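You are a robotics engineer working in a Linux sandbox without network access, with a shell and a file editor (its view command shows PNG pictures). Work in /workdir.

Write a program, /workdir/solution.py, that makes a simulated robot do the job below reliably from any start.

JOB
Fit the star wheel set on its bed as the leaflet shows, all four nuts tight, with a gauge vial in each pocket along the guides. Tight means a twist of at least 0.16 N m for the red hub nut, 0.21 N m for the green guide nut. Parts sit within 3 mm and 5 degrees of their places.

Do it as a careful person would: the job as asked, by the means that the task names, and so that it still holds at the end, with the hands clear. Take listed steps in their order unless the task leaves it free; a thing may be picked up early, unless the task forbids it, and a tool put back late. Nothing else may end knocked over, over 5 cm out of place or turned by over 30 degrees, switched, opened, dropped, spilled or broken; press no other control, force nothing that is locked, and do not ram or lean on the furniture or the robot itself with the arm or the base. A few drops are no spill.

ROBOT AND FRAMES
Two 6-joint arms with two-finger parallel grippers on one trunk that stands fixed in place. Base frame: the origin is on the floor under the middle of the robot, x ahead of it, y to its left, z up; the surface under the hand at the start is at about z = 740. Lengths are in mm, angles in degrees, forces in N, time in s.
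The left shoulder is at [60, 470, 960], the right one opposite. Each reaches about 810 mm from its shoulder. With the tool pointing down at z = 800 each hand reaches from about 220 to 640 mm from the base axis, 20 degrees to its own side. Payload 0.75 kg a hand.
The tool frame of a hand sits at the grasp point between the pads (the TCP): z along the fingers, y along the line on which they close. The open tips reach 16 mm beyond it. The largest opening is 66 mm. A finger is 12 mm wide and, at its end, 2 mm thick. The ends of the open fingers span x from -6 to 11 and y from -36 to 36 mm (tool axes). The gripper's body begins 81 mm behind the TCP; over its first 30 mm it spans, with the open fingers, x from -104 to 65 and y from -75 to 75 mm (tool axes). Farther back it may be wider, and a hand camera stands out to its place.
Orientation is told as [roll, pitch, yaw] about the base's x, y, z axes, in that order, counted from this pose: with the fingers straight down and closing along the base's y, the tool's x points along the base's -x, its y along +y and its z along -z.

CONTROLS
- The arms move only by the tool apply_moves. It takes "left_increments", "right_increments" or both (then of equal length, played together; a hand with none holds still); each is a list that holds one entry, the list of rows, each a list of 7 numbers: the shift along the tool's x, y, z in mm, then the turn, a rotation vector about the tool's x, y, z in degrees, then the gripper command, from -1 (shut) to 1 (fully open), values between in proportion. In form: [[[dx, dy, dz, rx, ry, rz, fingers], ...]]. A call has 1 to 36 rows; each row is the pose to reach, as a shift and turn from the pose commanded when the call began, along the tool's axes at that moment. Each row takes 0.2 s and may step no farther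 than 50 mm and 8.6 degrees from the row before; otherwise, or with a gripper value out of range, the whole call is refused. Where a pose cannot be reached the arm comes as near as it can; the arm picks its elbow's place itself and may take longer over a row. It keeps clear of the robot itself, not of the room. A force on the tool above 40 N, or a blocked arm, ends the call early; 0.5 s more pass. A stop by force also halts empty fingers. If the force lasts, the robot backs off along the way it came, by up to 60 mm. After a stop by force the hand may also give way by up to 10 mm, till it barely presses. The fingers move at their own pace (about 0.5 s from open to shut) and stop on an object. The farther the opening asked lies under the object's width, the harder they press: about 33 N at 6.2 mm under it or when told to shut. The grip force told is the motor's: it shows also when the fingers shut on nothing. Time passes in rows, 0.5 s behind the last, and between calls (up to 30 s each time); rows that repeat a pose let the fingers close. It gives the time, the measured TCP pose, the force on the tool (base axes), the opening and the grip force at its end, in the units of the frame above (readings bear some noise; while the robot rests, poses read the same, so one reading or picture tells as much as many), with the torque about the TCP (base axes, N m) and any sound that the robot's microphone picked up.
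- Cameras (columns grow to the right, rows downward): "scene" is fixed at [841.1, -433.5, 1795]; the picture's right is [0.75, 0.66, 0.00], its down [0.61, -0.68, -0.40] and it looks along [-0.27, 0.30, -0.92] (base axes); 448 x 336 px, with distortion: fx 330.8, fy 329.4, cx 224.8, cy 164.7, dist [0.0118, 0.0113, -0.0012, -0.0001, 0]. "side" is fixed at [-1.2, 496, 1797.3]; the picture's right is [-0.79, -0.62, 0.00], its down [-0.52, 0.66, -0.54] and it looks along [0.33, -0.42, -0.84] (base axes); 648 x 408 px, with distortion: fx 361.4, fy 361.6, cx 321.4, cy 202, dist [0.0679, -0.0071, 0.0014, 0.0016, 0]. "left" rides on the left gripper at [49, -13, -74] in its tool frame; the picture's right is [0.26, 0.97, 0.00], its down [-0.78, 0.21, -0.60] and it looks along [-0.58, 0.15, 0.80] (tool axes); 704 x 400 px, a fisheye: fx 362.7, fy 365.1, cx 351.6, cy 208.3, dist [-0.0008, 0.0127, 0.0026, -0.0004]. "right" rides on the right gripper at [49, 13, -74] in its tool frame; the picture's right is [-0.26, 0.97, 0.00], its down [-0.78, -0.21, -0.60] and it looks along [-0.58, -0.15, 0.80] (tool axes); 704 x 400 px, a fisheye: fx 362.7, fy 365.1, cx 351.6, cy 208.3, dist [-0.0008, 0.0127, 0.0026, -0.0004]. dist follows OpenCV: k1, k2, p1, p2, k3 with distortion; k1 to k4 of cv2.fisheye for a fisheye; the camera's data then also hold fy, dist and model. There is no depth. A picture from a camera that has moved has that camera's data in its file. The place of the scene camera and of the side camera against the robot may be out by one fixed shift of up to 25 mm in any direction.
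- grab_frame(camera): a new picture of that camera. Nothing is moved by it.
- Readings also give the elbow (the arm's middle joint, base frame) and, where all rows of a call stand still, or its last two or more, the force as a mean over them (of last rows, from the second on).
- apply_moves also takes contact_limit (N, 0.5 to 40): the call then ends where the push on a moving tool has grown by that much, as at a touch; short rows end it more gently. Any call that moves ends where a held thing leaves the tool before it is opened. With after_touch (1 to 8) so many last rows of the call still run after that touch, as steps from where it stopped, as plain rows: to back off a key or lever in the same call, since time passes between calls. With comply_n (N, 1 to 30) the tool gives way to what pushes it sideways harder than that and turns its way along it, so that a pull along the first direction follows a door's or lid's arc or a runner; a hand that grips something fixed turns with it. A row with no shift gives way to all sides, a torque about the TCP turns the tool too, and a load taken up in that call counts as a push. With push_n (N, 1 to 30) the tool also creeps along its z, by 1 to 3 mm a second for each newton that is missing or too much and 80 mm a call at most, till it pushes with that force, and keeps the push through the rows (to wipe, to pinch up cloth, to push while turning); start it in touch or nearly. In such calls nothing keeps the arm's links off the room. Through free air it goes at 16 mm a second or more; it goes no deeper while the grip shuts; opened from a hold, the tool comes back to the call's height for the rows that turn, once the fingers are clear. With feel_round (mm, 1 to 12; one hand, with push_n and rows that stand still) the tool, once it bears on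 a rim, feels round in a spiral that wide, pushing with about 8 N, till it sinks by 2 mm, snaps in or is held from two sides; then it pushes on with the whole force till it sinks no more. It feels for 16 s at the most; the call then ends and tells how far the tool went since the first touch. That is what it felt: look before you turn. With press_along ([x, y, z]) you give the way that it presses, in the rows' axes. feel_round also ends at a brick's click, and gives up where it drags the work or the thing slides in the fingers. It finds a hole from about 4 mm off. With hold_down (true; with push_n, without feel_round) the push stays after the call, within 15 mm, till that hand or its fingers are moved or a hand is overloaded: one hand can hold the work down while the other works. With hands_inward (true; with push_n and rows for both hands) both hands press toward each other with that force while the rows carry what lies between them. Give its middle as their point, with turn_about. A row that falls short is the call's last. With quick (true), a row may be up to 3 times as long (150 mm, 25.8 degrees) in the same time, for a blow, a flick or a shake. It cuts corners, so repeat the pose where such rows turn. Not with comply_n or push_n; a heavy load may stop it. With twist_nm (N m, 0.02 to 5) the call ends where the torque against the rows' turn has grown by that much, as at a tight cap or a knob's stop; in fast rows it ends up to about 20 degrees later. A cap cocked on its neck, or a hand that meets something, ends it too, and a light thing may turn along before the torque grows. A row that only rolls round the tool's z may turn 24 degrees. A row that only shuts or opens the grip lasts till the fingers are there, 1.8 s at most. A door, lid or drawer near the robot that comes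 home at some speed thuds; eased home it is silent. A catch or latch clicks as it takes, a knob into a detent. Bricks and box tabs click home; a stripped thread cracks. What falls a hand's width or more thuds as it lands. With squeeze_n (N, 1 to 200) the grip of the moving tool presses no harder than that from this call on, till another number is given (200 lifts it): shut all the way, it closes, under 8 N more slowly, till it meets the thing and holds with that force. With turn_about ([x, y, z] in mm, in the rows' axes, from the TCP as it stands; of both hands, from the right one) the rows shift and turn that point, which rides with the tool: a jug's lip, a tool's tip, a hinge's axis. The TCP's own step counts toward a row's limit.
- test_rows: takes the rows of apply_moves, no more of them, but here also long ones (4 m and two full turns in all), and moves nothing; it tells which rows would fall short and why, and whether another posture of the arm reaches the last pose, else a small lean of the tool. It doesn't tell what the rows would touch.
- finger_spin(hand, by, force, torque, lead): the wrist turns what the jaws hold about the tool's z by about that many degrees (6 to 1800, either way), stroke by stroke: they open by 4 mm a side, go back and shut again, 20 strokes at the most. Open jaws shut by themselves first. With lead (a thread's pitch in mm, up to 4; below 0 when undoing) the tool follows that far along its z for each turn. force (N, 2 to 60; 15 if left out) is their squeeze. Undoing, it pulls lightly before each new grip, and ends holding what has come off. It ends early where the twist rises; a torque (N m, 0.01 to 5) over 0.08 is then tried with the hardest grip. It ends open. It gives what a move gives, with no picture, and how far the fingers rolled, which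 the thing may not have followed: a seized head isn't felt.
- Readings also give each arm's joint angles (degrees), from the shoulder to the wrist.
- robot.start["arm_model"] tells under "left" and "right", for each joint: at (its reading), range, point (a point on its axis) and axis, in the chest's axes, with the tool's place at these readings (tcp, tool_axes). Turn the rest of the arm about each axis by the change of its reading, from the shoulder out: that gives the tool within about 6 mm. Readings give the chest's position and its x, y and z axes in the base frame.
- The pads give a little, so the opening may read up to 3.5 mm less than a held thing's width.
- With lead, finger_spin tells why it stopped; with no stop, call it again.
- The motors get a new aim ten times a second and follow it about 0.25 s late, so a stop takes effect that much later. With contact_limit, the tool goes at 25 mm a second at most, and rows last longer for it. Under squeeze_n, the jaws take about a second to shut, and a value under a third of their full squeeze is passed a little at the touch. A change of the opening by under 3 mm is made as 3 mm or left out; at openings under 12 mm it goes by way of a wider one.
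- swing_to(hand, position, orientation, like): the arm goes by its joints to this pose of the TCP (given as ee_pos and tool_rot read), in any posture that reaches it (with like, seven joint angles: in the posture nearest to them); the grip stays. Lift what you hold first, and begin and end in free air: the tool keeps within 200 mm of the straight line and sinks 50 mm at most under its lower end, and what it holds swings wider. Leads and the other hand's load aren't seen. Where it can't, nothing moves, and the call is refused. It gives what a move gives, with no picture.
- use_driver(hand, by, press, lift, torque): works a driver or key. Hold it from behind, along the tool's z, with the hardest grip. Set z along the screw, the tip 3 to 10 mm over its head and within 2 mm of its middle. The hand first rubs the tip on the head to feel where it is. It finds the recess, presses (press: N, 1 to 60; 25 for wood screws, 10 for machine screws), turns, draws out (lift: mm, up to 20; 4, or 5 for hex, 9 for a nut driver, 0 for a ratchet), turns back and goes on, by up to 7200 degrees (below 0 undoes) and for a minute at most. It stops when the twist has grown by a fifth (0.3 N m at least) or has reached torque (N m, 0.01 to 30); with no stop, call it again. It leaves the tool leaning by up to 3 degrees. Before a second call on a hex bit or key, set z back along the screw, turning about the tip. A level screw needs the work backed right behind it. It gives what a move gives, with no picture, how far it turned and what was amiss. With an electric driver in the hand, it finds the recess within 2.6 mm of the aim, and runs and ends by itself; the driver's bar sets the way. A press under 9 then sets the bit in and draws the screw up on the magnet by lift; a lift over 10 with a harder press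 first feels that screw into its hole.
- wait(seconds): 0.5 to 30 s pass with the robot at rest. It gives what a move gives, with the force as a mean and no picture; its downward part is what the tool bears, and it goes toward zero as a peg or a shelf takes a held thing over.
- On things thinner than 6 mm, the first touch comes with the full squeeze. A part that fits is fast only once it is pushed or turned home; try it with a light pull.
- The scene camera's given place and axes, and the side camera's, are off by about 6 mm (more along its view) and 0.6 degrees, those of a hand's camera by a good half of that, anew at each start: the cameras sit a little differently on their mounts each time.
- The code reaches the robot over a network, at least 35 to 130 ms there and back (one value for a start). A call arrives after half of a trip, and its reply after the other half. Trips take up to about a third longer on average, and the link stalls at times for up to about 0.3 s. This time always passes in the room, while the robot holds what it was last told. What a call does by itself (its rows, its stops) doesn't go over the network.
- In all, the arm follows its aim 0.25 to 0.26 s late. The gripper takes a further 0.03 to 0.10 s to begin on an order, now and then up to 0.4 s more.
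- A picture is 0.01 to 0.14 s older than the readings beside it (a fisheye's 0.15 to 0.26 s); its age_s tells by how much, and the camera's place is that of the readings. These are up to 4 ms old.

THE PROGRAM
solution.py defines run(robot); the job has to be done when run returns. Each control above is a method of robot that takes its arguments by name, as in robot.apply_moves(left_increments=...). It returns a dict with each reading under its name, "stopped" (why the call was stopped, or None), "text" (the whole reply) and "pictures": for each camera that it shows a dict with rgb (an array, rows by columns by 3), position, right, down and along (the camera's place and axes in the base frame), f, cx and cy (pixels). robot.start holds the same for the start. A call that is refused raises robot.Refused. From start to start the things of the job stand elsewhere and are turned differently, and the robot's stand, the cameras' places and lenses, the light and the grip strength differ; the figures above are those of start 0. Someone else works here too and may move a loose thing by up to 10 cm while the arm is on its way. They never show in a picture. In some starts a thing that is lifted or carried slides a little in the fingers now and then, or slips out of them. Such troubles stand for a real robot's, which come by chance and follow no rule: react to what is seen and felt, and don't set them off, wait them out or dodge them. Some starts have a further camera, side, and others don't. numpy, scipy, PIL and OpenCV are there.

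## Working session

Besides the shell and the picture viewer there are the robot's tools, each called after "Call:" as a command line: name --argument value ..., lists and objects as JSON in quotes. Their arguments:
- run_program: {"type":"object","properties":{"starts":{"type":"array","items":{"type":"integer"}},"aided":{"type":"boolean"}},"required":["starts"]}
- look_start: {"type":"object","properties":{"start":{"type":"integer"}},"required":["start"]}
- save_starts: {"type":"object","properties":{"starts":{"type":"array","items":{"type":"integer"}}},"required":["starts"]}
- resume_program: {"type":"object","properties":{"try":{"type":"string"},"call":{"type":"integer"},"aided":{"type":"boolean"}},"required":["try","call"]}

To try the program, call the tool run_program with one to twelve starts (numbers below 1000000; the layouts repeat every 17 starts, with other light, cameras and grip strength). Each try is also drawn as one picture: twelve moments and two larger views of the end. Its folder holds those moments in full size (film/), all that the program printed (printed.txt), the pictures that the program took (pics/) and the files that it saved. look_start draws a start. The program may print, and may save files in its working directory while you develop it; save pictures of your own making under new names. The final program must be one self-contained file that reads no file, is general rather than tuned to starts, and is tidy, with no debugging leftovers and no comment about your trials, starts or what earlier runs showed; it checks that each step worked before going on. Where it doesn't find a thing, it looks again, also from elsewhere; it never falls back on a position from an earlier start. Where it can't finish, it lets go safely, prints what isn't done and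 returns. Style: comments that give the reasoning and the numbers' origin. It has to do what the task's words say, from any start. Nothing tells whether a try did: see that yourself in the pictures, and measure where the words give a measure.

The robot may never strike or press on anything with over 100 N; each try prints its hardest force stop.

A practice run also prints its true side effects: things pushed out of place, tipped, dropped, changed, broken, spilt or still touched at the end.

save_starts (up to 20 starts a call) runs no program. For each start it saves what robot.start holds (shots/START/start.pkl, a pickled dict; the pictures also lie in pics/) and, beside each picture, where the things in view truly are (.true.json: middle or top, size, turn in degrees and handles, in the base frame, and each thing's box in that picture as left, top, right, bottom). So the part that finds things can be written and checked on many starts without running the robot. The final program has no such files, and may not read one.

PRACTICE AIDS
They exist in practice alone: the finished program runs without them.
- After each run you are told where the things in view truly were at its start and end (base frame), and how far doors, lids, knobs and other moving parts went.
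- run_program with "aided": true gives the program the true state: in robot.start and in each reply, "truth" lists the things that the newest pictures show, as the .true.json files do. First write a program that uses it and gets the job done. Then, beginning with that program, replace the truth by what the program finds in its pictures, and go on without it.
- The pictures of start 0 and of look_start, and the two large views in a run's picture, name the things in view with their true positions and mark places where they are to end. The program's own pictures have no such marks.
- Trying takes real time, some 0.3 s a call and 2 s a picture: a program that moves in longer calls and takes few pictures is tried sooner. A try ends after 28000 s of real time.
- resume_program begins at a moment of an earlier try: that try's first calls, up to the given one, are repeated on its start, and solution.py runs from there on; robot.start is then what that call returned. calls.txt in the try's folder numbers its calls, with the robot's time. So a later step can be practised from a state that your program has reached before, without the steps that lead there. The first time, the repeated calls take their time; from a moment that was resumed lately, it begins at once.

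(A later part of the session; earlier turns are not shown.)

```bash
cd /workdir && wc -l src/*.py dev/*.py solution.py && ls runs | tail -5 && cat dev/y1.py dev/y2.py
```

```text
    13 src/00_head.py
   101 src/10_geometry.py
   109 src/20_shapes.py
   193 src/30_vision.py
    82 src/40_parts.py
    66 src/45_kinematics.py
    88 src/50_belief.py
   228 src/60_arm.py
    89 src/70_world.py
    80 src/75_room.py
   177 src/80_plans.py
    18 src/85_seats.py
   138 src/90_handling.py
   105 src/92_threading.py
   194 src/94_tightening.py
    38 dev/base0.py
    40 dev/base1.py
     5 dev/ck.py
    18 dev/e1.py
    16 dev/e2.py
    26 dev/e3.py
    37 dev/e4.py
    31 dev/e5.py
    58 dev/h.py
    31 dev/kin.py
    46 dev/lib.py
    19 dev/m1.py
    20 dev/m2.py
    20 dev/m3.py
    15 dev/m4.py
    17 dev/m5.py
    27 dev/m6.py
     1 dev/p.py
    91 dev/spy.py
    45 dev/t.py
    17 dev/t1.py
    73 dev/t2.py
    14 dev/t3.py
    26 dev/t4.py
    23 dev/t5.py
    21 dev/t6.py
    17 dev/t7.py
    33 dev/t8.py
    14 dev/t9.py
    14 dev/u1.py
    12 dev/u2.py
     4 dev/u3.py
    31 dev/u4.py
    12 dev/u5.py
    10 dev/u6.py
    25 dev/x0.py
    18 dev/x1.py
    21 dev/x2.py
    18 dev/x3.py
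    14 dev/x4.py
    14 dev/x5.py
    15 dev/x6.py
    15 dev/x7.py
    15 dev/x8.py
    11 dev/x9.py
    40 dev/y1.py
     3 dev/y2.py
    45 dev/y3.py
    34 dev/y4.py
    20 dev/y5.py
    43 dev/z1.py
  1898 solution.py
  4852 total
033_start2
033_start4
033_start7
034_start4
035_start4

def setup(robot):
    P=Proxy(robot); W=G['W']=World(P); H=Handling(W)
    hub=564.5 if max(t['centre'][0] for t in truths(P) if 'guide'==NAMES[t['name']])<678 else 614.5
    W.bed=W.add(KINDS['bed'],upright(hub,30,752,0),(1,1,.5,.05,.05,.3))
    for arm in W.arms: W.find_fingers(arm,View(robot.start['pictures'][arm.side]))
    T={tuple(t['centre']):t for t in truths(P)}
    for arm in W.arms: H.park(arm)
    for c in ('scene',): P.grab_frame(camera=c); T.update({tuple(t['centre']):t for t in truths(P)})
    for t in T.values(): W.add(KINDS[NAMES[t['name']]],tp(t),unsure(KINDS[NAMES[t['name']]],(1.5,1.5,.3,.1,.1,2)))
    W.mark_area(); say('things',len(W.things),hub)
    for arm in W.arms:
        c=W.bed.pose()[:3,3]
        for da,lean,d in ((0,35,170),(-25,40,150),(25,30,150),(0,45,120)):
            H.travel(arm,tool_for((10,0,d),c+(-20,0,20),az(arm,c)+da,lean)); H.see(arm,W.bed)
        flush(); say(arm.joints.offsets); H.park(arm)
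    return W,H
def fill(W,H,seat):
    for k in range(6):
        route=min((Route(W,p,seat) for p in W.things if p.kind is seat.kind and not p.fitted),key=lambda r:r.cost); part=route.part
        try: H.take(route)
        except Trouble as e:
            flush(); say('TROUBLE',e)
            if 'not where' not in str(e): raise
            arm=route.origin.best(route.hold)[0]; H.rise(arm); H.park(arm); W.robot.grab_frame(camera='scene')
            others=[p for p in W.things if p is not part and p.kind is part.kind]
            T=[t for t in truths(W.robot) if NAMES[t['name']]==part.kind.name and all(length(tp(t)[:3,3]-o.pose()[:3,3])>12 for o in others)]
            part.put(None,tp(T[0]),unsure(part.kind,(3,3,.3,.1,.1,2))); continue
        route=Route(W,part,seat)
        if route.target is route.goal: Threading(H,route,seat).run(); return part
        arm=route.target.best(route.hold)[0]; H.put_down(route); H.inspect(arm,moved(part.pose(),(70,0,0) if part.kind.name=='guide' else (0,0,0)),part)
def work(W,H,first,last):
    for k in range(first,last):
        try:
            p=fill(W,H,seats()[k])
            if 'nut' in p.kind.name: checkpoint(W,f'on{k}'); Tightening(H,p,seats()[k]).run()
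        except Trouble as e:
            flush(); say('TROUBLE',e); print('TROUBLE',k,e)
            if 'not seen' not in str(e): return
        checkpoint(W,f's{k+1}')
@guarded
def run(robot):
    W,H=setup(robot); checkpoint(W,'s0'); work(W,H,0,16)
```

Call:
run_program --starts '[0,4,7,3]' --aided true

```text
start 0: the program ran to its end; ended at 568 s after 433 calls; force stops 0; side effects: sw guide0 is still touched; picture: runs/036_start0/film.png
truly, at the start (base frame, mm): shaft collar middle [287.0, -154.0, 746.0], turned 94.0 degrees; star wheel middle [683.0, -195.0, 751.0], turned -70.0 degrees; curved guide middle [414.0, 450.0, 745.0], turned -73.0 degrees; star wheel middle [649.0, -406.0, 751.0], turned 135.0 degrees; curved guide middle [684.0, 322.0, 745.0], turned -122.0 degrees; post spacer middle [333.0, -308.0, 746.0], turned -112.0 degrees; post spacer middle [429.0, -203.0, 746.0], turned -170.0 degrees; post spacer middle [556.0, -228.0, 746.0], turned -33.0 degrees; gauge vial middle [427.0, 144.0, 771.0], turned 156.0 degrees; gauge vial middle [460.0, 27.0, 771.0], turned 142.0 degrees; gauge vial middle [404.0, -92.0, 771.0], turned -32.0 degrees; gauge vial middle [460.0, -133.0, 771.0], turned 108.0 degrees; red hub nut middle [516.0, -287.0, 753.0], turned -178.0 degrees; green guide nut middle [465.0, 196.0, 753.0], turned -85.0 degrees; green guide nut middle [503.0, 301.0, 753.0], turned 154.0 degrees; green guide nut middle [407.0, 260.0, 753.0], turned 110.0 degrees
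truly, at the end (base frame, mm): shaft collar middle [613.0, 30.0, 758.0], turned 123.0 degrees; star wheel middle [614.0, 30.0, 775.0], turned -90.0 degrees; curved guide middle [656.0, 30.0, 798.0], turned -90.0 degrees; star wheel middle [649.0, -406.0, 751.0], turned 135.0 degrees; curved guide middle [656.0, 30.0, 769.0], turned -90.0 degrees; post spacer middle [614.0, -57.0, 780.0], turned -5.0 degrees; post spacer middle [614.0, 118.0, 780.0], turned -121.0 degrees; post spacer middle [701.0, 30.0, 780.0], turned 42.0 degrees; gauge vial middle [427.0, 144.0, 771.0], turned 156.0 degrees; gauge vial middle [460.0, 27.0, 771.0], turned 142.0 degrees; gauge vial middle [404.0, -92.0, 771.0], turned -32.0 degrees; gauge vial middle [460.0, -133.0, 771.0], turned 108.0 degrees; red hub nut middle [516.0, -287.0, 753.0], turned -178.0 degrees; green guide nut middle [465.0, 196.0, 753.0], turned -85.0 degrees; green guide nut middle [503.0, 301.0, 753.0], turned 154.0 degrees; green guide nut middle [407.0, 260.0, 753.0], turned 110.0 degrees
TROUBLE 6 the guide does not lie in the fingers as it should

start 4: the program ran to its end; ended at 1194 s after 826 calls; force stops 0; side effects: none; picture: runs/036_start4/film.png
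truly, at the start (base frame, mm): shaft collar middle [458.0, 223.0, 746.0], turned 94.0 degrees; star wheel middle [701.0, -238.0, 751.0], turned -97.0 degrees; curved guide middle [519.0, 360.0, 745.0], turned -9.0 degrees; star wheel middle [584.0, -287.0, 751.0], turned -133.0 degrees; curved guide middle [713.0, 311.0, 745.0], turned -93.0 degrees; post spacer middle [447.0, -41.0, 746.0], turned 74.0 degrees; post spacer middle [392.0, -329.0, 746.0], turned 3.0 degrees; post spacer middle [455.0, -324.0, 746.0], turned 127.0 degrees; gauge vial middle [611.0, 198.0, 771.0], turned 125.0 degrees; gauge vial middle [392.0, -190.0, 771.0], turned -29.0 degrees; gauge vial middle [506.0, -145.0, 771.0], turned -77.0 degrees; gauge vial middle [478.0, -90.0, 771.0], turned 117.0 degrees; red hub nut middle [358.0, 28.0, 753.0], turned -173.0 degrees; green guide nut middle [542.0, 227.0, 753.0], turned 21.0 degrees; green guide nut middle [334.0, 94.0, 753.0], turned 26.0 degrees; green guide nut middle [333.0, 293.0, 753.0], turned -80.0 degrees
truly, at the end (base frame, mm): shaft collar middle [613.0, 30.0, 758.0], turned 96.0 degrees; star wheel middle [614.0, 30.0, 797.0], turned -90.0 degrees; curved guide middle [657.0, 29.0, 791.0], turned -90.0 degrees; star wheel middle [614.0, 30.0, 775.0], turned -90.0 degrees; curved guide middle [656.0, 30.0, 769.0], turned -90.0 degrees; post spacer middle [702.0, 30.0, 780.0], turned 157.0 degrees; post spacer middle [614.0, -57.0, 780.0], turned -77.0 degrees; post spacer middle [614.0, 118.0, 780.0], turned -164.0 degrees; gauge vial middle [611.0, 198.0, 771.0], turned 125.0 degrees; gauge vial middle [392.0, -190.0, 771.0], turned -29.0 degrees; gauge vial middle [506.0, -145.0, 771.0], turned -77.0 degrees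; gauge vial middle [478.0, -90.0, 771.0], turned 117.0 degrees; red hub nut middle [358.0, 28.0, 753.0], turned -173.0 degrees; green guide nut middle [702.0, 30.0, 809.0], turned 22.0 degrees; green guide nut middle [334.0, 94.0, 753.0], turned 26.0 degrees; green guide nut middle [333.0, 293.0, 753.0], turned -80.0 degrees
TROUBLE 8 the green nut does not get tight

start 7: the program ran to its end; ended at 207 s after 179 calls; force stops 0; side effects: sw spacer2 is still touched; picture: runs/036_start7/film.png
truly, at the start (base frame, mm): shaft collar middle [338.0, 1.0, 746.0], turned 160.0 degrees; star wheel middle [715.0, -194.0, 751.0], turned -81.0 degrees; curved guide middle [526.0, 341.0, 745.0], turned 99.0 degrees; star wheel middle [649.0, -383.0, 751.0], turned -4.0 degrees; curved guide middle [723.0, 291.0, 745.0], turned -97.0 degrees; post spacer middle [498.0, -422.0, 746.0], turned 154.0 degrees; post spacer middle [615.0, -116.0, 746.0], turned 81.0 degrees; post spacer middle [478.0, -348.0, 746.0], turned 173.0 degrees; gauge vial middle [451.0, 43.0, 771.0], turned 79.0 degrees; gauge vial middle [426.0, -14.0, 771.0], turned 176.0 degrees; gauge vial middle [457.0, 119.0, 771.0], turned -49.0 degrees; gauge vial middle [553.0, -265.0, 771.0], turned -168.0 degrees; red hub nut middle [521.0, -172.0, 753.0], turned -59.0 degrees; green guide nut middle [382.0, 103.0, 753.0], turned 92.0 degrees; green guide nut middle [291.0, 157.0, 753.0], turned 118.0 degrees; green guide nut middle [392.0, 247.0, 753.0], turned 95.0 degrees
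truly, at the end (base frame, mm): shaft collar middle [613.0, 31.0, 758.0], turned 100.0 degrees; star wheel middle [715.0, -194.0, 751.0], turned -81.0 degrees; curved guide middle [526.0, 341.0, 745.0], turned 99.0 degrees; star wheel middle [614.0, 30.0, 775.0], turned 90.0 degrees; curved guide middle [656.0, 30.0, 769.0], turned -90.0 degrees; post spacer middle [498.0, -422.0, 746.0], turned 154.0 degrees; post spacer middle [615.0, -116.0, 746.0], turned 81.0 degrees; post spacer middle [477.0, -347.0, 850.0], turned 173.0 degrees; gauge vial middle [451.0, 43.0, 771.0], turned 79.0 degrees; gauge vial middle [426.0, -14.0, 771.0], turned 176.0 degrees; gauge vial middle [457.0, 119.0, 771.0], turned -49.0 degrees; gauge vial middle [553.0, -265.0, 771.0], turned -168.0 degrees; red hub nut middle [521.0, -172.0, 753.0], turned -59.0 degrees; green guide nut middle [382.0, 103.0, 753.0], turned 92.0 degrees; green guide nut middle [291.0, 157.0, 753.0], turned 118.0 degrees; green guide nut middle [392.0, 247.0, 753.0], turned 95.0 degrees

start 3: the program ran to its end; ended at 330 s after 247 calls; force stops 0; side effects: none; picture: runs/036_start3/film.png
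truly, at the start (base frame, mm): shaft collar middle [350.0, -188.0, 746.0], turned -24.0 degrees; star wheel middle [615.0, -187.0, 751.0], turned -76.0 degrees; curved guide middle [490.0, 297.0, 745.0], turned -86.0 degrees; star wheel middle [674.0, -350.0, 751.0], turned 1.0 degrees; curved guide middle [667.0, 314.0, 745.0], turned -92.0 degrees; post spacer middle [292.0, -312.0, 746.0], turned -12.0 degrees; post spacer middle [429.0, -412.0, 746.0], turned -59.0 degrees; post spacer middle [322.0, -269.0, 746.0], turned 36.0 degrees; gauge vial middle [365.0, 157.0, 771.0], turned 9.0 degrees; gauge vial middle [410.0, 104.0, 771.0], turned 149.0 degrees; gauge vial middle [394.0, -10.0, 771.0], turned -22.0 degrees; gauge vial middle [445.0, -95.0, 771.0], turned -76.0 degrees; red hub nut middle [389.0, -110.0, 753.0], turned 179.0 degrees; green guide nut middle [349.0, 236.0, 753.0], turned -129.0 degrees; green guide nut middle [302.0, 83.0, 753.0], turned -86.0 degrees; green guide nut middle [411.0, 448.0, 753.0], turned -67.0 degrees
truly, at the end (base frame, mm): shaft collar middle [564.0, 30.0, 758.0], turned 0.0 degrees; star wheel middle [564.0, 30.0, 775.0], turned -90.0 degrees; curved guide middle [490.0, 297.0, 745.0], turned -86.0 degrees; star wheel middle [674.0, -350.0, 751.0], turned 1.0 degrees; curved guide middle [606.0, 29.0, 769.0], turned -90.0 degrees; post spacer middle [292.0, -312.0, 746.0], turned -12.0 degrees; post spacer middle [346.0, 46.0, 746.0], turned -1.0 degrees; post spacer middle [322.0, -269.0, 746.0], turned 36.0 degrees; gauge vial middle [365.0, 157.0, 771.0], turned 9.0 degrees; gauge vial middle [410.0, 104.0, 771.0], turned 149.0 degrees; gauge vial middle [394.0, -10.0, 771.0], turned -22.0 degrees;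 gauge vial middle [445.0, -95.0, 771.0], turned -76.0 degrees; red hub nut middle [389.0, -110.0, 753.0], turned 179.0 degrees; green guide nut middle [349.0, 236.0, 753.0], turned -129.0 degrees; green guide nut middle [302.0, 83.0, 753.0], turned -86.0 degrees; green guide nut middle [411.0, 448.0, 753.0], turned -67.0 degrees
```

```bash
cd /workdir && cat src/00_head.py src/10_geometry.py src/20_shapes.py src/30_vision.py
```

```text
"""Fits the star wheel set on its bed."""
import math
from collections import namedtuple
from functools import cached_property

import cv2
import numpy as np
from scipy.linalg import eigh
from scipy.ndimage import maximum_filter1d
from scipy.optimize import lsq_linear
from scipy.spatial.transform import Rotation


# ---------------------------------------------------------------------------------------------
# Frames.  A pose is a 4 x 4 matrix, lengths are in mm and angles in degrees.
# ---------------------------------------------------------------------------------------------

X, Y, Z = np.eye(3)
TOOL_DOWN = np.diag([-1.0, 1.0, -1.0])  # the tool's axes at roll = pitch = yaw = 0


def turn(vector):
    return Rotation.from_rotvec(vector, degrees=True).as_matrix()


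def turn_of(matrix):
    return Rotation.from_matrix(matrix).as_rotvec(degrees=True)


def about(axis, angle):
    """The turn about the x (0), y (1) or z (2) axis."""
    c, s = math.cos(math.radians(angle)), math.sin(math.radians(angle))
    i, j = (axis + 1) % 3, (axis + 2) % 3
    matrix = np.eye(3)
    matrix[i, i], matrix[i, j], matrix[j, i], matrix[j, j] = c, -s, s, c
    return matrix


def pose(place=(0, 0, 0), axes=None):
    frame = np.eye(4)
    frame[:3, 3] = place
    if axes is not None:
        frame[:3, :3] = axes
    return frame


def upright(x, y, z, yaw=0.0):
    return pose((x, y, z), about(2, yaw))


def inverse(frame):
    return pose(-frame[:3, :3].T @ frame[:3, 3], frame[:3, :3].T)


def moved(frame, points):
    return np.asarray(points, float) @ frame[:3, :3].T + frame[:3, 3]


def shifted(frames, by):
    """Poses moved along the outer frame's axes."""
    frames = np.array(frames)
    frames[..., :3, 3] += by
    return frames


def between(first, last, share):
    way = gap(last, first) * share
    return pose(first[:3, 3] + way[:3], turn(way[3:]) @ first[:3, :3])


def nudge(six):
    """The pose of a shift (first three numbers) and a rotation vector (last three)."""
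    return pose(six[:3], turn(six[3:]))


def gap(goal, now):
    """The shift and the turn, in the outer frame's axes, that lead from one pose to another."""
    return np.r_[goal[:3, 3] - now[:3, 3], turn_of(goal[:3, :3] @ now[:3, :3].T)]


def leverage(frame):
    """How small shifts and turns in a pose's own axes shift and turn the outer frame (6 x 6)."""
    axes, arm = frame[:3, :3], frame[:3, 3]
    return np.block([[axes, np.radians(np.cross(arm, axes.T)).T], [0 * axes, axes]])


def yaw_of(frame):
    return math.degrees(math.atan2(frame[1, 0] - frame[0, 1], frame[0, 0] + frame[1, 1]))


def tilt_of(frame):
    return math.degrees(math.acos(np.clip(frame[2, 2], -1, 1)))


def bearing(vector):
    return math.degrees(math.atan2(vector[1], vector[0]))


def heading(angle):
    return about(2, angle)[:, 0]


def wrap(angle, period=360.0):
    return (angle + period / 2) % period - period / 2


def unit(vectors):
    return vectors / (np.linalg.norm(vectors, axis=-1, keepdims=True) + 1e-12)


def length(vector):
    return float(np.linalg.norm(vector))


# ---------------------------------------------------------------------------------------------
# Solids: their edges as a camera sees them, and what they hide.
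# ---------------------------------------------------------------------------------------------

def arc(radius, start=0.0, end=360.0, middle=(0, 0), count=48):
    angles = np.radians(np.linspace(start, end, count, endpoint=abs(end - start) < 360))
    return np.c_[np.cos(angles), np.sin(angles)] * radius + middle


def box(x0, x1, y0, y1):
    return np.array([(x0, y0), (x1, y0), (x1, y1), (x0, y1)], float)


def level(outline, z):
    return np.c_[outline, np.full(len(outline), z)]


def wall(rings, spacing):
    """Samples of the edges of a wall through rising rings: point, step, both faces' normals."""
    rings = np.array(rings)
    ahead = np.roll(rings, -1, 1)
    faces = unit(np.cross(ahead[:-1] + ahead[1:] - rings[:-1] - rings[1:], rings[1:] + ahead[1:] - rings[:-1] - ahead[:-1]))
    cap = np.tile(Z, (1, rings.shape[1], 1))
    capped = np.concatenate([-cap, faces, cap])
    around = np.concatenate([rings, ahead - rings, capped[:-1], capped[1:]], 2).reshape(-1, 12)
    upward = np.concatenate([rings[:-1], rings[1:] - rings[:-1], np.roll(faces, 1, 1), faces], 2).reshape(-1, 12)
    edges = np.vstack([around, upward])
    counts = np.ceil(np.linalg.norm(edges[:, 3:6], axis=1) / spacing).astype(int)
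    samples = np.repeat(edges, counts, 0)
    samples[:, 3:6] /= np.repeat(counts, counts)[:, None]
    samples[:, :3] += samples[:, 3:6] * (np.concatenate([np.arange(n) for n in counts]) + 0.5)[:, None]
    return samples


class Solid:
    """An anticlockwise outline, scaled along z by a profile of (scale, z), with upright holes."""

    CELL = 0.25  # of the raster that tells how far a point lies from the outline
    RIM = 40  # that raster's border, in cells

    def __init__(self, outline, profile, holes=(), at=(0, 0), spacing=1.0):
        self.at = np.array([*at, 0.0])
        self.scales, self.heights = np.array(profile, float).T
        self.size = self.scales.max()
        walls = [wall([level(outline * scale, z) for scale, z in profile], spacing)]
        walls += [wall([level(hole[::-1], z) for z in self.heights[[0, -1]]], spacing) for hole in holes]
        self.edges = np.vstack(walls)
        self.edges[:, :3] += self.at
        self.low = np.r_[outline.min(0) * self.size, self.heights[0]]
        self.high = np.r_[outline.max(0) * self.size, self.heights[-1]]
        self.corner = self.low[:2] - self.RIM * self.CELL
        cells = ((self.high[:2] - self.low[:2]) / self.CELL).astype(int) + 2 * self.RIM
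        mask = np.zeros(cells[::-1], np.uint8)
        for k, line in enumerate([outline * self.size, *holes]):
            cv2.fillPoly(mask, [np.round((line - self.corner) / self.CELL * 16).astype(np.int32)], int(k == 0), shift=4)
        self.field = self.CELL * (cv2.distanceTransform(1 - mask, cv2.DIST_L2, 5) - cv2.distanceTransform(mask, cv2.DIST_L2, 5))

    def distance(self, points):
        """About how far points lie outside the solid (below 0: inside)."""
        points = points - self.at
        scale = np.interp(points[..., 2], self.heights, self.scales) / self.size
        cell = (points[..., :2] / scale[..., None] - self.corner) / self.CELL
        kept = np.clip(cell, 0, np.array(self.field.shape[::-1]) - 1)
        index = (kept + 0.5).astype(int)
        aside = scale * (self.field[index[..., 1], index[..., 0]] + self.CELL * np.linalg.norm(cell - kept, axis=-1))
        above = np.maximum(self.heights[0] - points[..., 2], points[..., 2] - self.heights[-1])
        return np.where((aside > 0) & (above > 0), np.hypot(aside, above), np.maximum(aside, above))

    def hides(self, eye, points):
        """Whether the solid lies between the eye and each point."""
        way = eye - points
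        safe = np.where(np.abs(way) < 1e-9, 1e-9, way)
        ends = np.stack([(self.low + self.at - points) / safe, (self.high + self.at - points) / safe])
        enter, leave = np.maximum(ends.min(0).max(1), 0), np.minimum(ends.max(0).min(1), 1)
        hidden = enter < leave
        if hidden.any():
            steps = np.linspace(enter[hidden], leave[hidden], 20, axis=1)[..., None]
            hidden[hidden] = (self.distance(points[hidden, None] + way[hidden, None] * steps) < -0.5).any(1)
        return hidden


def lathe(profile, bore=None, at=(0, 0)):
    """A turned solid from (radius, z) pairs."""
    return Solid(arc(1.0), profile, [arc(bore, count=32)] if bore else [], at)


class Shape:
    """A rigid thing made of solids, its origin in the middle of its underside."""

    SHARP = math.cos(math.radians(50))  # flatter creases show too faintly to be relied on

    def __init__(self, *solids):
        self.solids = solids
        self.edges = np.vstack([solid.edges for solid in solids])
        self.sharp = (self.edges[:, 6:9] * self.edges[:, 9:12]).sum(1) < self.SHARP

    def contours(self, eye):
        """Points and steps of the outlines and creases that face the eye."""
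        sight = eye - self.edges[:, :3]
        first, second = (self.edges[:, 6:9] * sight).sum(1) > 0, (self.edges[:, 9:12] * sight).sum(1) > 0
        return self.edges[(first != second) | (self.sharp & first), :6]

    def hides(self, eye, points):
        return np.any([solid.hides(eye, points) for solid in self.solids], 0)

    def distance(self, points):
        return np.min([solid.distance(points) for solid in self.solids], 0)


# ---------------------------------------------------------------------------------------------
# Pictures, and fitting known shapes to their edges.
# ---------------------------------------------------------------------------------------------

class View:
    """One picture with its lens.  Points are given in the camera's own frame."""

    BINS = 8  # of the edges' directions

    def __init__(self, picture):
        self.picture, self.rgb = picture, picture["rgb"]
        self.focal = np.array([picture["f"], picture.get("fy", picture["f"])])
        self.centre = np.array([picture["cx"], picture["cy"]])
        self.dist = np.array(picture.get("dist", np.zeros(5)), float)
        self.fisheye = picture.get("model") == "fisheye"
        self.told = pose(picture["position"], Rotation.from_matrix(np.array([picture[k] for k in ("right", "down", "along")]).T).as_matrix())
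        self.size = np.array(self.rgb.shape[1::-1])
        self.blind = np.zeros(self.rgb.shape[:2], bool)  # where the hand's own fingers are
        self.smooth = cv2.GaussianBlur(self.rgb.astype(np.float32), (0, 0), 0.8)

    def pixels(self, points):
        k = self.dist
        if self.fisheye:
            off = np.hypot(points[..., 0], points[..., 1]) + 1e-9
            angle = np.arctan2(off, points[..., 2])
            bent = angle * np.polyval([k[3], k[2], k[1], k[0], 1], np.minimum(angle, 1.4) ** 2)
            return self.centre + self.focal * points[..., :2] * (bent / off)[..., None]
        x, y = (points[..., i] / np.maximum(points[..., 2], 1e-6) for i in (0, 1))
        r2 = x * x + y * y
        gain = np.polyval([k[4], k[1], k[0], 1], np.minimum(r2, 3))
        return self.centre + self.focal * np.stack([x * gain + 2 * k[2] * x * y + k[3] * (r2 + 2 * x * x),
                                                    y * gain + 2 * k[3] * x * y + k[2] * (r2 + 2 * y * y)], -1)

    def rays(self, pixels):
        pixels = np.array(pixels, float).reshape(-1, 1, 2)
        lens = np.array([[self.focal[0], 0, self.centre[0]], [0, self.focal[1], self.centre[1]], [0, 0, 1]])
        flat = (cv2.fisheye if self.fisheye else cv2).undistortPoints(pixels, lens, self.dist)[:, 0]
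        return unit(np.c_[flat, np.ones(len(flat))])

    def open_at(self, pixels, margin=3):
        """Whether pixels lie in the picture and clear of the fingers."""
        inside = ((pixels >= margin) & (pixels < self.size - 1 - margin)).all(-1)
        return inside & ~self.at(self.blind, pixels)

    def at(self, image, pixels):
        index = np.clip(np.round(pixels), 0, self.size - 1).astype(int)
        return image[index[..., 1], index[..., 0]]

    @cached_property
    def whole(self):
        """The same picture with nothing left out."""
        return View(self.picture)

    @cached_property
    def slopes(self):
        return [cv2.Sobel(self.smooth, cv2.CV_32F, dx, 1 - dx, scale=1 / 8) for dx in (1, 0)]

    @cached_property
    def grain(self):
        """The slope that noise alone gives: most of a picture is plain table and wall."""
        return max(0.35, float(np.median(np.sqrt((self.slopes[0] ** 2 + self.slopes[1] ** 2).mean(2))[~self.blind])))

    @cached_property
    def edge_maps(self):
        """For each direction, how near an edge of that direction is, less the clutter around."""
        gx, gy = self.slopes
        xx, yy, xy = (cv2.GaussianBlur(m.mean(2), (0, 0), 0.7) for m in (gx * gx, gy * gy, gx * gy))
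        angle, strength = 0.5 * np.arctan2(2 * xy, xx - yy), np.sqrt(np.hypot(xx - yy, 2 * xy))
        v, u = np.indices(angle.shape, np.float32)
        ridge = (strength > 2 * self.grain) & ~self.blind
        for side in (-1, 1):
            ridge &= strength >= cv2.remap(strength, u + side * np.cos(angle), v + side * np.sin(angle), cv2.INTER_LINEAR)
        maps = []
        for k in range(self.BINS):
            chosen = ridge & (np.abs(wrap(angle - k * np.pi / self.BINS, np.pi)) < np.pi / self.BINS)
            near = np.exp(-cv2.distanceTransform((~chosen).astype(np.uint8), cv2.DIST_L2, 3) ** 2 / (2 * 2.5 ** 2))
            maps.append(near - cv2.blur(near, (25, 25)))
        return np.array(maps)

    def edges_across(self, pixels, normals, reach):
        """Offsets and weights of the edges met along each normal within reach pixels."""
        offsets = np.arange(-reach - 1, reach + 1.1, 0.5)
        spots = (pixels[:, None] + normals[:, None] * offsets[:, None]).astype(np.float32)
        tangents = (normals[:, ::-1] * (-1, 1)).astype(np.float32)[:, None]
        gx, gy = (sum(cv2.remap(slope, spots + side * tangents, None, cv2.INTER_CUBIC, borderMode=cv2.BORDER_REPLICATE)
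                      for side in (-1.5, 0, 1.5)) / 3 for slope in self.slopes)
        nx, ny = normals[:, 0, None, None], normals[:, 1, None, None]
        across, along = np.sqrt(((gx * nx + gy * ny) ** 2).mean(2)), np.sqrt(((gy * nx - gx * ny) ** 2).mean(2))
        before, here, after = across[:, :-2], across[:, 1:-1], across[:, 2:]
        peak = (here > before) & (here >= after) & (along[:, 1:-1] < 0.6 * here) & self.open_at(spots[:, 1:-1], 2)
        place = offsets[1:-1] + 0.25 * (before - after) / np.minimum(before - 2 * here + after, -1e-6) * peak
        # Faint edges count nearly as much as strong ones once they stand out of the grain, but
        # the halo of a strong edge right beside them does not.
        weight = peak * here ** 2 / (here ** 2 + (2.5 * self.grain) ** 2) * np.sqrt(here / (maximum_filter1d(here, 13, axis=1) + 1e-6))
        best = np.argsort(-weight, 1)[:, :6]
        return np.take_along_axis(place, best, 1), np.take_along_axis(weight, best, 1)


Fit = namedtuple("Fit", "pose state information score support")


def sighted(view, shape, frame, blockers=(), most=700):
    """The visible contour of a shape with this pose in the camera: points and steps, in its axes."""
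    found = shape.contours(inverse(frame)[:3, 3])
    points = moved(frame, found[:, :3])
    found = found[view.open_at(view.pixels(points)) & (points[:, 2] > 10)]
    if len(found):
        # One sample in two pixels of contour is all the picture holds.
        ends = [view.pixels(moved(frame, found[:, :3] + k * found[:, 3:])) for k in (0, 1)]
        run = np.cumsum(np.linalg.norm(ends[1] - ends[0], axis=1))
        found = found[np.unique((run / max(2.0, run[-1] / (1.5 * most))).astype(int), return_index=True)[1]]
    for blocker, place in [(shape, frame), *blockers]:
        found = found[~blocker.hides(inverse(place)[:3, 3], moved(inverse(place) @ frame, found[:, :3]))]
    return found[:, :3], found[:, 3:]


def fit(view, shape, guess, root, blockers=()):
    """Fits a shape to the picture's edges; None where too little of it is in view.

    guess is its pose in the camera, and may be off by nudge(root @ state) for a state of six
    standard normal numbers.  The result holds the pose, that state with its information matrix,
    a score, and for each sample of the contour how well it lies on an edge (0 to 1).
    """
    def placed(state):
        return guess @ nudge(root @ state)

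    def linear(state, points, steps):
        pixels = view.pixels(moved(placed(state), points))
        normals = unit(view.pixels(moved(placed(state), points + 0.1 * steps)) - pixels)[:, ::-1] * (-1, 1)
        flow = np.stack([view.pixels(moved(placed(state + 0.01 * e), points)) - pixels for e in np.eye(6)], -1) / 0.01
        return pixels, normals, flow

    def refine(state, contour, widths):
        pixels, normals, flow = linear(state, *contour)
        slope = (flow * normals[..., None]).sum(1)
        offsets, weights = view.edges_across(pixels, normals, math.ceil(2.2 * widths[0]))
        step = np.zeros(6)
        for width in widths:
            for _ in range(4):
                # Each sample is drawn to the edges near it; 0.15 stands for "no edge here".
                pull = weights * np.exp(-0.5 * ((offsets - (slope @ step)[:, None]) / width) ** 2)
                trust = pull.sum(1) / (pull.sum(1) + 0.15)
                target = (pull * offsets).sum(1) / (pull.sum(1) + 1e-9)
                # Neighbouring samples err alike, so each counts for a fifth.
                weighted = slope.T * (0.2 * trust / width ** 2)
                information = weighted @ slope + np.eye(6)
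                step = np.linalg.solve(information, weighted @ target - state)
        support = (weights * np.exp(-0.5 * (offsets - (slope @ step)[:, None]) ** 2)).max(1)
        state = state + step
        return Fit(placed(state), state, information, 0.2 * support.sum() - 0.15 * state @ state, support)

    def best_of(starts, contour):
        return max((refine(refine(state, contour, (4.0, 3.0)).state, contour, (2.5, 1.8, 1.2)) for state in starts), key=lambda f: f.score)

    def voted(state, contour):
        """The states near this one that shift the whole contour onto the most edges."""
        pixels, normals, flow = linear(state, *contour)
        search = int(min(90, 3 * np.linalg.norm(flow.mean(0), 2)))
        if search <= 5:
            return [state]
        grid = np.arange(-search, search + 1, 2)
        shifts = np.stack(np.meshgrid(grid, grid), -1)
        bins = np.round(np.arctan2(normals[:, 1], normals[:, 0]) / np.pi * view.BINS).astype(int) % view.BINS
        spots = np.clip(np.round(pixels).astype(int) + shifts[:, :, None], 0, view.size - 1)
        votes = view.edge_maps[bins, spots[..., 1], spots[..., 0]].sum(-1)
        peaks = np.argwhere(votes == cv2.dilate(votes, np.ones((3, 3))))
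        peaks = peaks[np.argsort(-votes[tuple(peaks.T)])[:3 + search // 30]]
        flow = flow.reshape(-1, 6)
        solve = np.linalg.solve(flow.T @ flow / len(pixels) + 4 * np.eye(6), flow.T / len(pixels))
        return [state] + [state + solve @ np.tile(shifts[tuple(peak)], len(pixels)) for peak in peaks]

    contour = sighted(view, shape, guess, blockers, 300)
    if len(contour[0]) < 15:
        return None
    # Edges draw a contour in from about 4 pixels.  Where the doubt turns or swells it by more,
    # the search begins on both sides as well.
    _, normals, flow = linear(np.zeros(6), *contour)
    _, sizes, ways = np.linalg.svd(((flow - flow.mean(0)) * normals[..., None]).sum(1) / len(flow) ** 0.5, full_matrices=False)
    seeds = [np.zeros(6)] + [side * way for size, way in zip(sizes[:2], ways) if size > 2.5 for side in (-1.3, 1.3)]
    found = best_of([start for seed in seeds for start in voted(seed, contour)], contour)
    # A stretch that has found no edge may lie beside it, if the rest of the contour lets it move:
    # a guide's arcs fit as well when its holes are missed.
    _, normals, flow = linear(found.state, *contour)
    adrift = (flow * normals[..., None]).sum(1)[found.support < 0.3]
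    way = eigh(adrift.T @ adrift, found.information)[1][:, -1]
    pixels = np.abs(adrift @ way).max(initial=0)
    found = best_of([found.state] + [found.state + way * by / pixels for by in (-18, -9, 9, 18) if abs(by) < 10 * pixels], contour)
    for widths in ((2.0, 1.4, 1.0), (1.0, 0.8)):
        contour = sighted(view, shape, found.pose, blockers)
        if len(contour[0]) < 15:
            return None
        found = refine(found.state, contour, widths)
    return found
```

```bash
cd /workdir && cat src/40_parts.py src/45_kinematics.py src/50_belief.py
```

```text
# ---------------------------------------------------------------------------------------------
# The set and the hand.  All sizes are measured on them in pictures of the hand cameras.
# ---------------------------------------------------------------------------------------------

TABLE = 740.0
PLATE = 12.0  # the bed's thickness
# The bed's frame lies on the plate under the shaft, x toward the middle post.
POSTS = [88 * heading(angle) for angle in (0, 90, -90)]
POST_TOP, SHAFT_TOP = 60.0, 72.0
BED = Shape(Solid(box(-80.2, 114.6, -120, 120), [(1, 0.6 - PLATE), (1, -0.6)]),
            Solid(box(-1, 1, -1, 1), [(7, 0), (7, 47.6), (4.3, 55)]),
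            lathe([(3.5, 55), (3.5, SHAFT_TOP)]),
            *(lathe(profile, at=post[:2]) for post in POSTS
              for profile in ([(10, 0), (10, 12)], [(4, 12), (4, 42.3)], [(3.5, 42.3), (3.5, POST_TOP)])))


def wheel_shape():
    """A disc of radius 64 with eight pockets of radius 16 on radius 58, a boss and a square hole."""
    lip = math.degrees(math.acos((64 ** 2 + 58 ** 2 - 16 ** 2) / (2 * 64 * 58)))
    mouth = math.degrees(math.acos((16 ** 2 + 58 ** 2 - 64 ** 2) / (2 * 16 * 58)))
    outline = []
    for angle in np.arange(22.5, 360, 45):
        outline += [arc(64, angle - 45 + lip, angle - lip, count=4)[:-1],
                    arc(16, angle + 180 + mouth, angle + 180 - mouth, 58 * heading(angle)[:2], 15)[:-1]]
    square = [box(-7.4, 7.4, -7.4, 7.4)]
    return Shape(Solid(np.vstack(outline), [(1, 0), (1, 10)], square), Solid(arc(22), [(1, 10), (1, 22)], square))


def nut_shape(radius, bevel):
    """A knob with six lobes, the first along x, on a round foot; its top is bevelled from a height."""
    outline = arc(1, count=72) * (1 + 0.07 * np.cos(np.arange(72) * np.pi / 6))[:, None]
    return Shape(lathe([(10.6, 0), (10.6, 8.1)]), lathe([(6.9, 26), (6.9, 26.2)]),
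                 Solid(outline, [(radius - 1.4, 8.1), (radius, 9.8), (radius, bevel), (radius - 1.8, 26)]))


WHEEL = wheel_shape()
GUIDE = Shape(Solid(np.vstack([arc(100, -99, 99, count=60), arc(74, 99, -99, count=60)]), [(1, 0), (1, 10)],
                    [arc(4.5, middle=post[:2], count=24) for post in POSTS]))
COLLAR = Shape(lathe([(21, 0), (21, 12)], bore=10.7))
SPACER = Shape(lathe([(10, 0), (10, 12)], bore=4.5))
RED_NUT, GREEN_NUT = nut_shape(20.2, 24.2), nut_shape(13.7, 22.6)
VIAL = Shape(lathe([(14, 0), (15, 1.5), (15, 42), (13.6, 48.7), (8.4, 52.7), (8.4, 58.5)]), lathe([(9.8, 58.5), (9.8, 62)]))

# Cuts through a finger from its root to its tip: z, then x from and to, then y from and to,
# counted outward from half the opening.
FINGER = np.array([(-81, -29, 14, 9, 24), (-67, -29, 26.5, 7.8, 22.7), (-60, -27, 30, 7.1, 22.6), (-53, -25, 29.5, 6.5, 22.4),
                   (-46, -22.6, 25, 5.8, 22.4), (-38, -19.9, 19.8, 5.1, 22.4), (15.3, -1.7, 8.3, 0.25, 2)])


def finger_rings(opening, side):
    return np.array([level(box(x0, x1, *sorted(side * (opening / 2 + np.array([y0, y1])))), z) for z, x0, x1, y0, y1 in FINGER])


class Fingers:
    """The fingers as a shape: the outlines of their wedges, and what they hide."""

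    def __init__(self, opening):
        edges = np.vstack([wall(finger_rings(opening, side)[-2:], 0.5) for side in (-1, 1)])
        self.opening, self.edges, self.sharp = opening, edges[edges[:, 2] > -30], False

    contours = Shape.contours

    def hides(self, eye, points):
        x, y, z = np.linspace(points, eye, 80).T
        x0, x1, y0, y1 = (np.interp(z, FINGER[:, 0], column) for column in FINGER.T[1:])
        aside = np.abs(y) - self.opening / 2
        # A held part sinks into the pads by up to a millimetre.
        return ((z < FINGER[-1, 0]) & (x > x0 + 0.3) & (x < x1 - 0.3) & (aside > y0 + 1) & (aside < y1 - 0.3)).any(1)


def finger_mask(view, tool, opening):
    """The pixels that the fingers cover, the tool's pose being given in the camera."""
    mask = np.zeros(view.blind.shape, np.uint8)
    for side in (-1, 1):
        rings = finger_rings(opening, side)
        rings = np.concatenate([rings[:-2], np.linspace(rings[-2], rings[-1], 8)])
        for pair in zip(rings, rings[1:]):
            rim = np.linspace(pair, np.roll(pair, 1, 1), 5).reshape(-1, 3)
            cv2.fillConvexPoly(mask, cv2.convexHull(np.round(view.pixels(moved(tool, rim))).astype(np.int32)), 1)
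    return cv2.dilate(mask, cv2.getStructuringElement(cv2.MORPH_ELLIPSE, (7, 7))) > 0


# ---------------------------------------------------------------------------------------------
# An arm's links, from robot.start["arm_model"].  Its six angles are those of the waist, the
# shoulder, the elbow, the forearm's roll, the wrist's bend and the wrist's roll.
# ---------------------------------------------------------------------------------------------

UPPER_ARM = np.array([59.55, 0.0, 300.0])
FOREARM, HAND = 300.0, 199.74
LOWEST, HIGHEST = np.array([-175, -104, 2, -175, -105, -175.0]), np.array([175, 70, 178, 175, 126, 175.0])
FARTHEST = HIGHEST + (0, 0.35, 0, 0, 0, 0)  # as read: stretched out, the arm sags beyond the command


def links(angles):
    """The joints' points and axes, and the tool's pose, all from the shoulder."""
    waist = about(2, angles[0])
    elbow = waist @ about(1, angles[1]) @ UPPER_ARM
    forearm = waist @ about(1, angles[1] + angles[2] - 90)
    wrist = elbow + FOREARM * forearm[:, 0]
    rolled = forearm @ about(0, angles[3])
    hand = rolled @ about(1, angles[4]) @ about(0, angles[5])
    return (np.array([0 * Z, 0 * Z, elbow, wrist, wrist, wrist]),
            np.array([Z, waist[:, 1], waist[:, 1], forearm[:, 0], rolled[:, 1], hand[:, 0]]),
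            pose(wrist + HAND * hand[:, 0], hand @ about(1, 90)))


def rates(angles, point):
    """How a point on the tool shifts and turns for a degree of each joint (6 x 6)."""
    points, axes, _ = links(angles)
    return np.c_[np.radians(np.cross(axes, point - points)), axes].T


def angles_for(tools, roll=0.0):
    """The angles that put the tool at each pose, elbow up; not numbers where it is too far.

    Of the wrist's two ways there, it is the one whose forearm is rolled nearer to roll.
    """
    wrist = tools[..., :3, 3] - HAND * tools[..., :3, 2]
    span, upper = np.linalg.norm(wrist, axis=-1), length(UPPER_ARM)
    span = np.where((span > 150) & (span < upper + FOREARM), span, np.nan)
    crank = math.atan2(UPPER_ARM[0], UPPER_ARM[2])
    lift = np.arccos((span ** 2 + upper ** 2 - FOREARM ** 2) / (2 * upper * span)) + np.arcsin(wrist[..., 2] / span)
    bend = np.arccos((span ** 2 - upper ** 2 - FOREARM ** 2) / (2 * upper * FOREARM))
    waist, dip = np.arctan2(wrist[..., 1], wrist[..., 0]), bend - lift
    ahead = np.stack([np.cos(waist) * np.cos(dip), np.sin(waist) * np.cos(dip), -np.sin(dip)], -1)
    aside = np.stack([-np.sin(waist), np.cos(waist), 0 * waist], -1)
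    rest = np.stack([ahead, aside, np.cross(ahead, aside)], -2) @ tools[..., :3, :3] @ about(1, -90)
    side = np.where(rest[..., 1, 0] * np.sin(np.radians(roll)) >= rest[..., 2, 0] * np.cos(np.radians(roll)), 1, -1)
    return np.degrees(np.stack([waist, np.pi / 2 - crank - lift, bend + crank,
                                np.arctan2(side * rest[..., 1, 0], -side * rest[..., 2, 0]),
                                side * np.arccos(np.clip(rest[..., 0, 0], -1, 1)),
                                np.arctan2(side * rest[..., 0, 1], side * rest[..., 0, 2])], -1))


def tool_axes(azimuth, lean):
    """The fingers point along azimuth, lean away from straight down, and close level."""
    return about(2, azimuth) @ about(1, -lean) @ TOOL_DOWN


def azimuth_of(tool):
    return wrap(bearing(tool[:3, 1]) - 90)


def tool_for(point, target, azimuth, lean):
    """The pose that puts a point of the tool on a target."""
    return pose(target, tool_axes(azimuth, lean)) @ pose(np.negative(point))


# ---------------------------------------------------------------------------------------------
# What is believed: a tree of frames (arms, cameras, bed, parts) under one Kalman filter.  The
# joints read some degrees off, so every sighting corrects the arm as well as the thing seen.
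# ---------------------------------------------------------------------------------------------

class Belief:
    # No sighting is better than the shapes are known: mm, then degrees.
    FLOOR = np.array([0.1, 0.1, 0.1, 0.05, 0.05, 0.05])

    def __init__(self):
        self.frames = []
        self.cover = np.zeros((0, 0))  # the covariance of all frames' errors, six numbers each

    def enrol(self, frame):
        self.frames.append(frame)
        self.cover = np.pad(self.cover, (0, 6))
        return slice(len(self.cover) - 6, len(self.cover))

    def slopes(self, camera, thing):
        """How each error of the belief shows in the thing's pose as the camera sees it."""
        slopes, place = np.zeros((6, len(self.cover))), thing.pose()
        for frame, sign in ((thing, 1), (camera, -1)):
            while frame:
                slopes[:, frame.slot] += sign * frame.effect(place)
                frame = frame.parent
        return slopes

    def root(self, slopes):
        return np.linalg.cholesky(slopes @ self.cover @ slopes.T + np.diag(self.FLOOR ** 2))

    def adopt(self, slopes, found):
        """Takes in a fit that was made with these slopes' root."""
        gain = np.linalg.solve(self.root(slopes), slopes @ self.cover).T
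        self.cover = self.cover - gain @ (np.eye(6) - np.linalg.inv(found.information)) @ gain.T
        change = gain @ found.state
        for frame in self.frames:
            frame.correct(change[frame.slot])


class Frame:
    """A pose on a parent frame (None: the room), unsure by sigma along and about its own axes."""

    def __init__(self, belief, parent, local, sigma):
        self.belief, self.slot = belief, belief.enrol(self)
        self.parent, self.local = parent, local
        self.doubt(sigma, kept=0)

    def pose(self):
        return self.parent.pose() @ self.local if self.parent else self.local

    def put(self, parent, place, sigma):
        """Hangs the frame on another parent; place is its pose in the room."""
        self.parent, self.local = parent, inverse(parent.pose()) @ place if parent else place
        self.doubt(sigma, kept=0)

    def doubt(self, sigma, kept=1.0, pivot=np.eye(4)):
        """Keeps this share of the frame's error so far, and adds one about a pose on the frame."""
        cover, root = self.belief.cover, leverage(pivot) * sigma
        cover[self.slot] *= kept
        cover[:, self.slot] *= kept
        cover[self.slot, self.slot] += root @ root.T

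    def effect(self, place):
        """How this frame's error shifts and turns a pose that rides on it, in that pose's axes."""
        return leverage(inverse(place) @ self.pose())

    def correct(self, error):
        self.local = self.local @ nudge(error)


class Joints(Frame):
    """An arm's links.  Their error is the six amounts by which the joints read too little."""

    def __init__(self, belief, base, sigma):
        self.read, self.offsets = np.zeros(6), np.zeros(6)
        super().__init__(belief, base, None, sigma)

    def pose(self, read=None):
        return self.parent.pose() @ links((self.read if read is None else read) + self.offsets)[2]

    def effect(self, place):
        place = inverse(self.parent.pose()) @ place
        return np.kron(np.eye(2), place[:3, :3].T) @ rates(self.read + self.offsets, place[:3, 3])

    def correct(self, error):
        self.offsets = self.offsets + error
```

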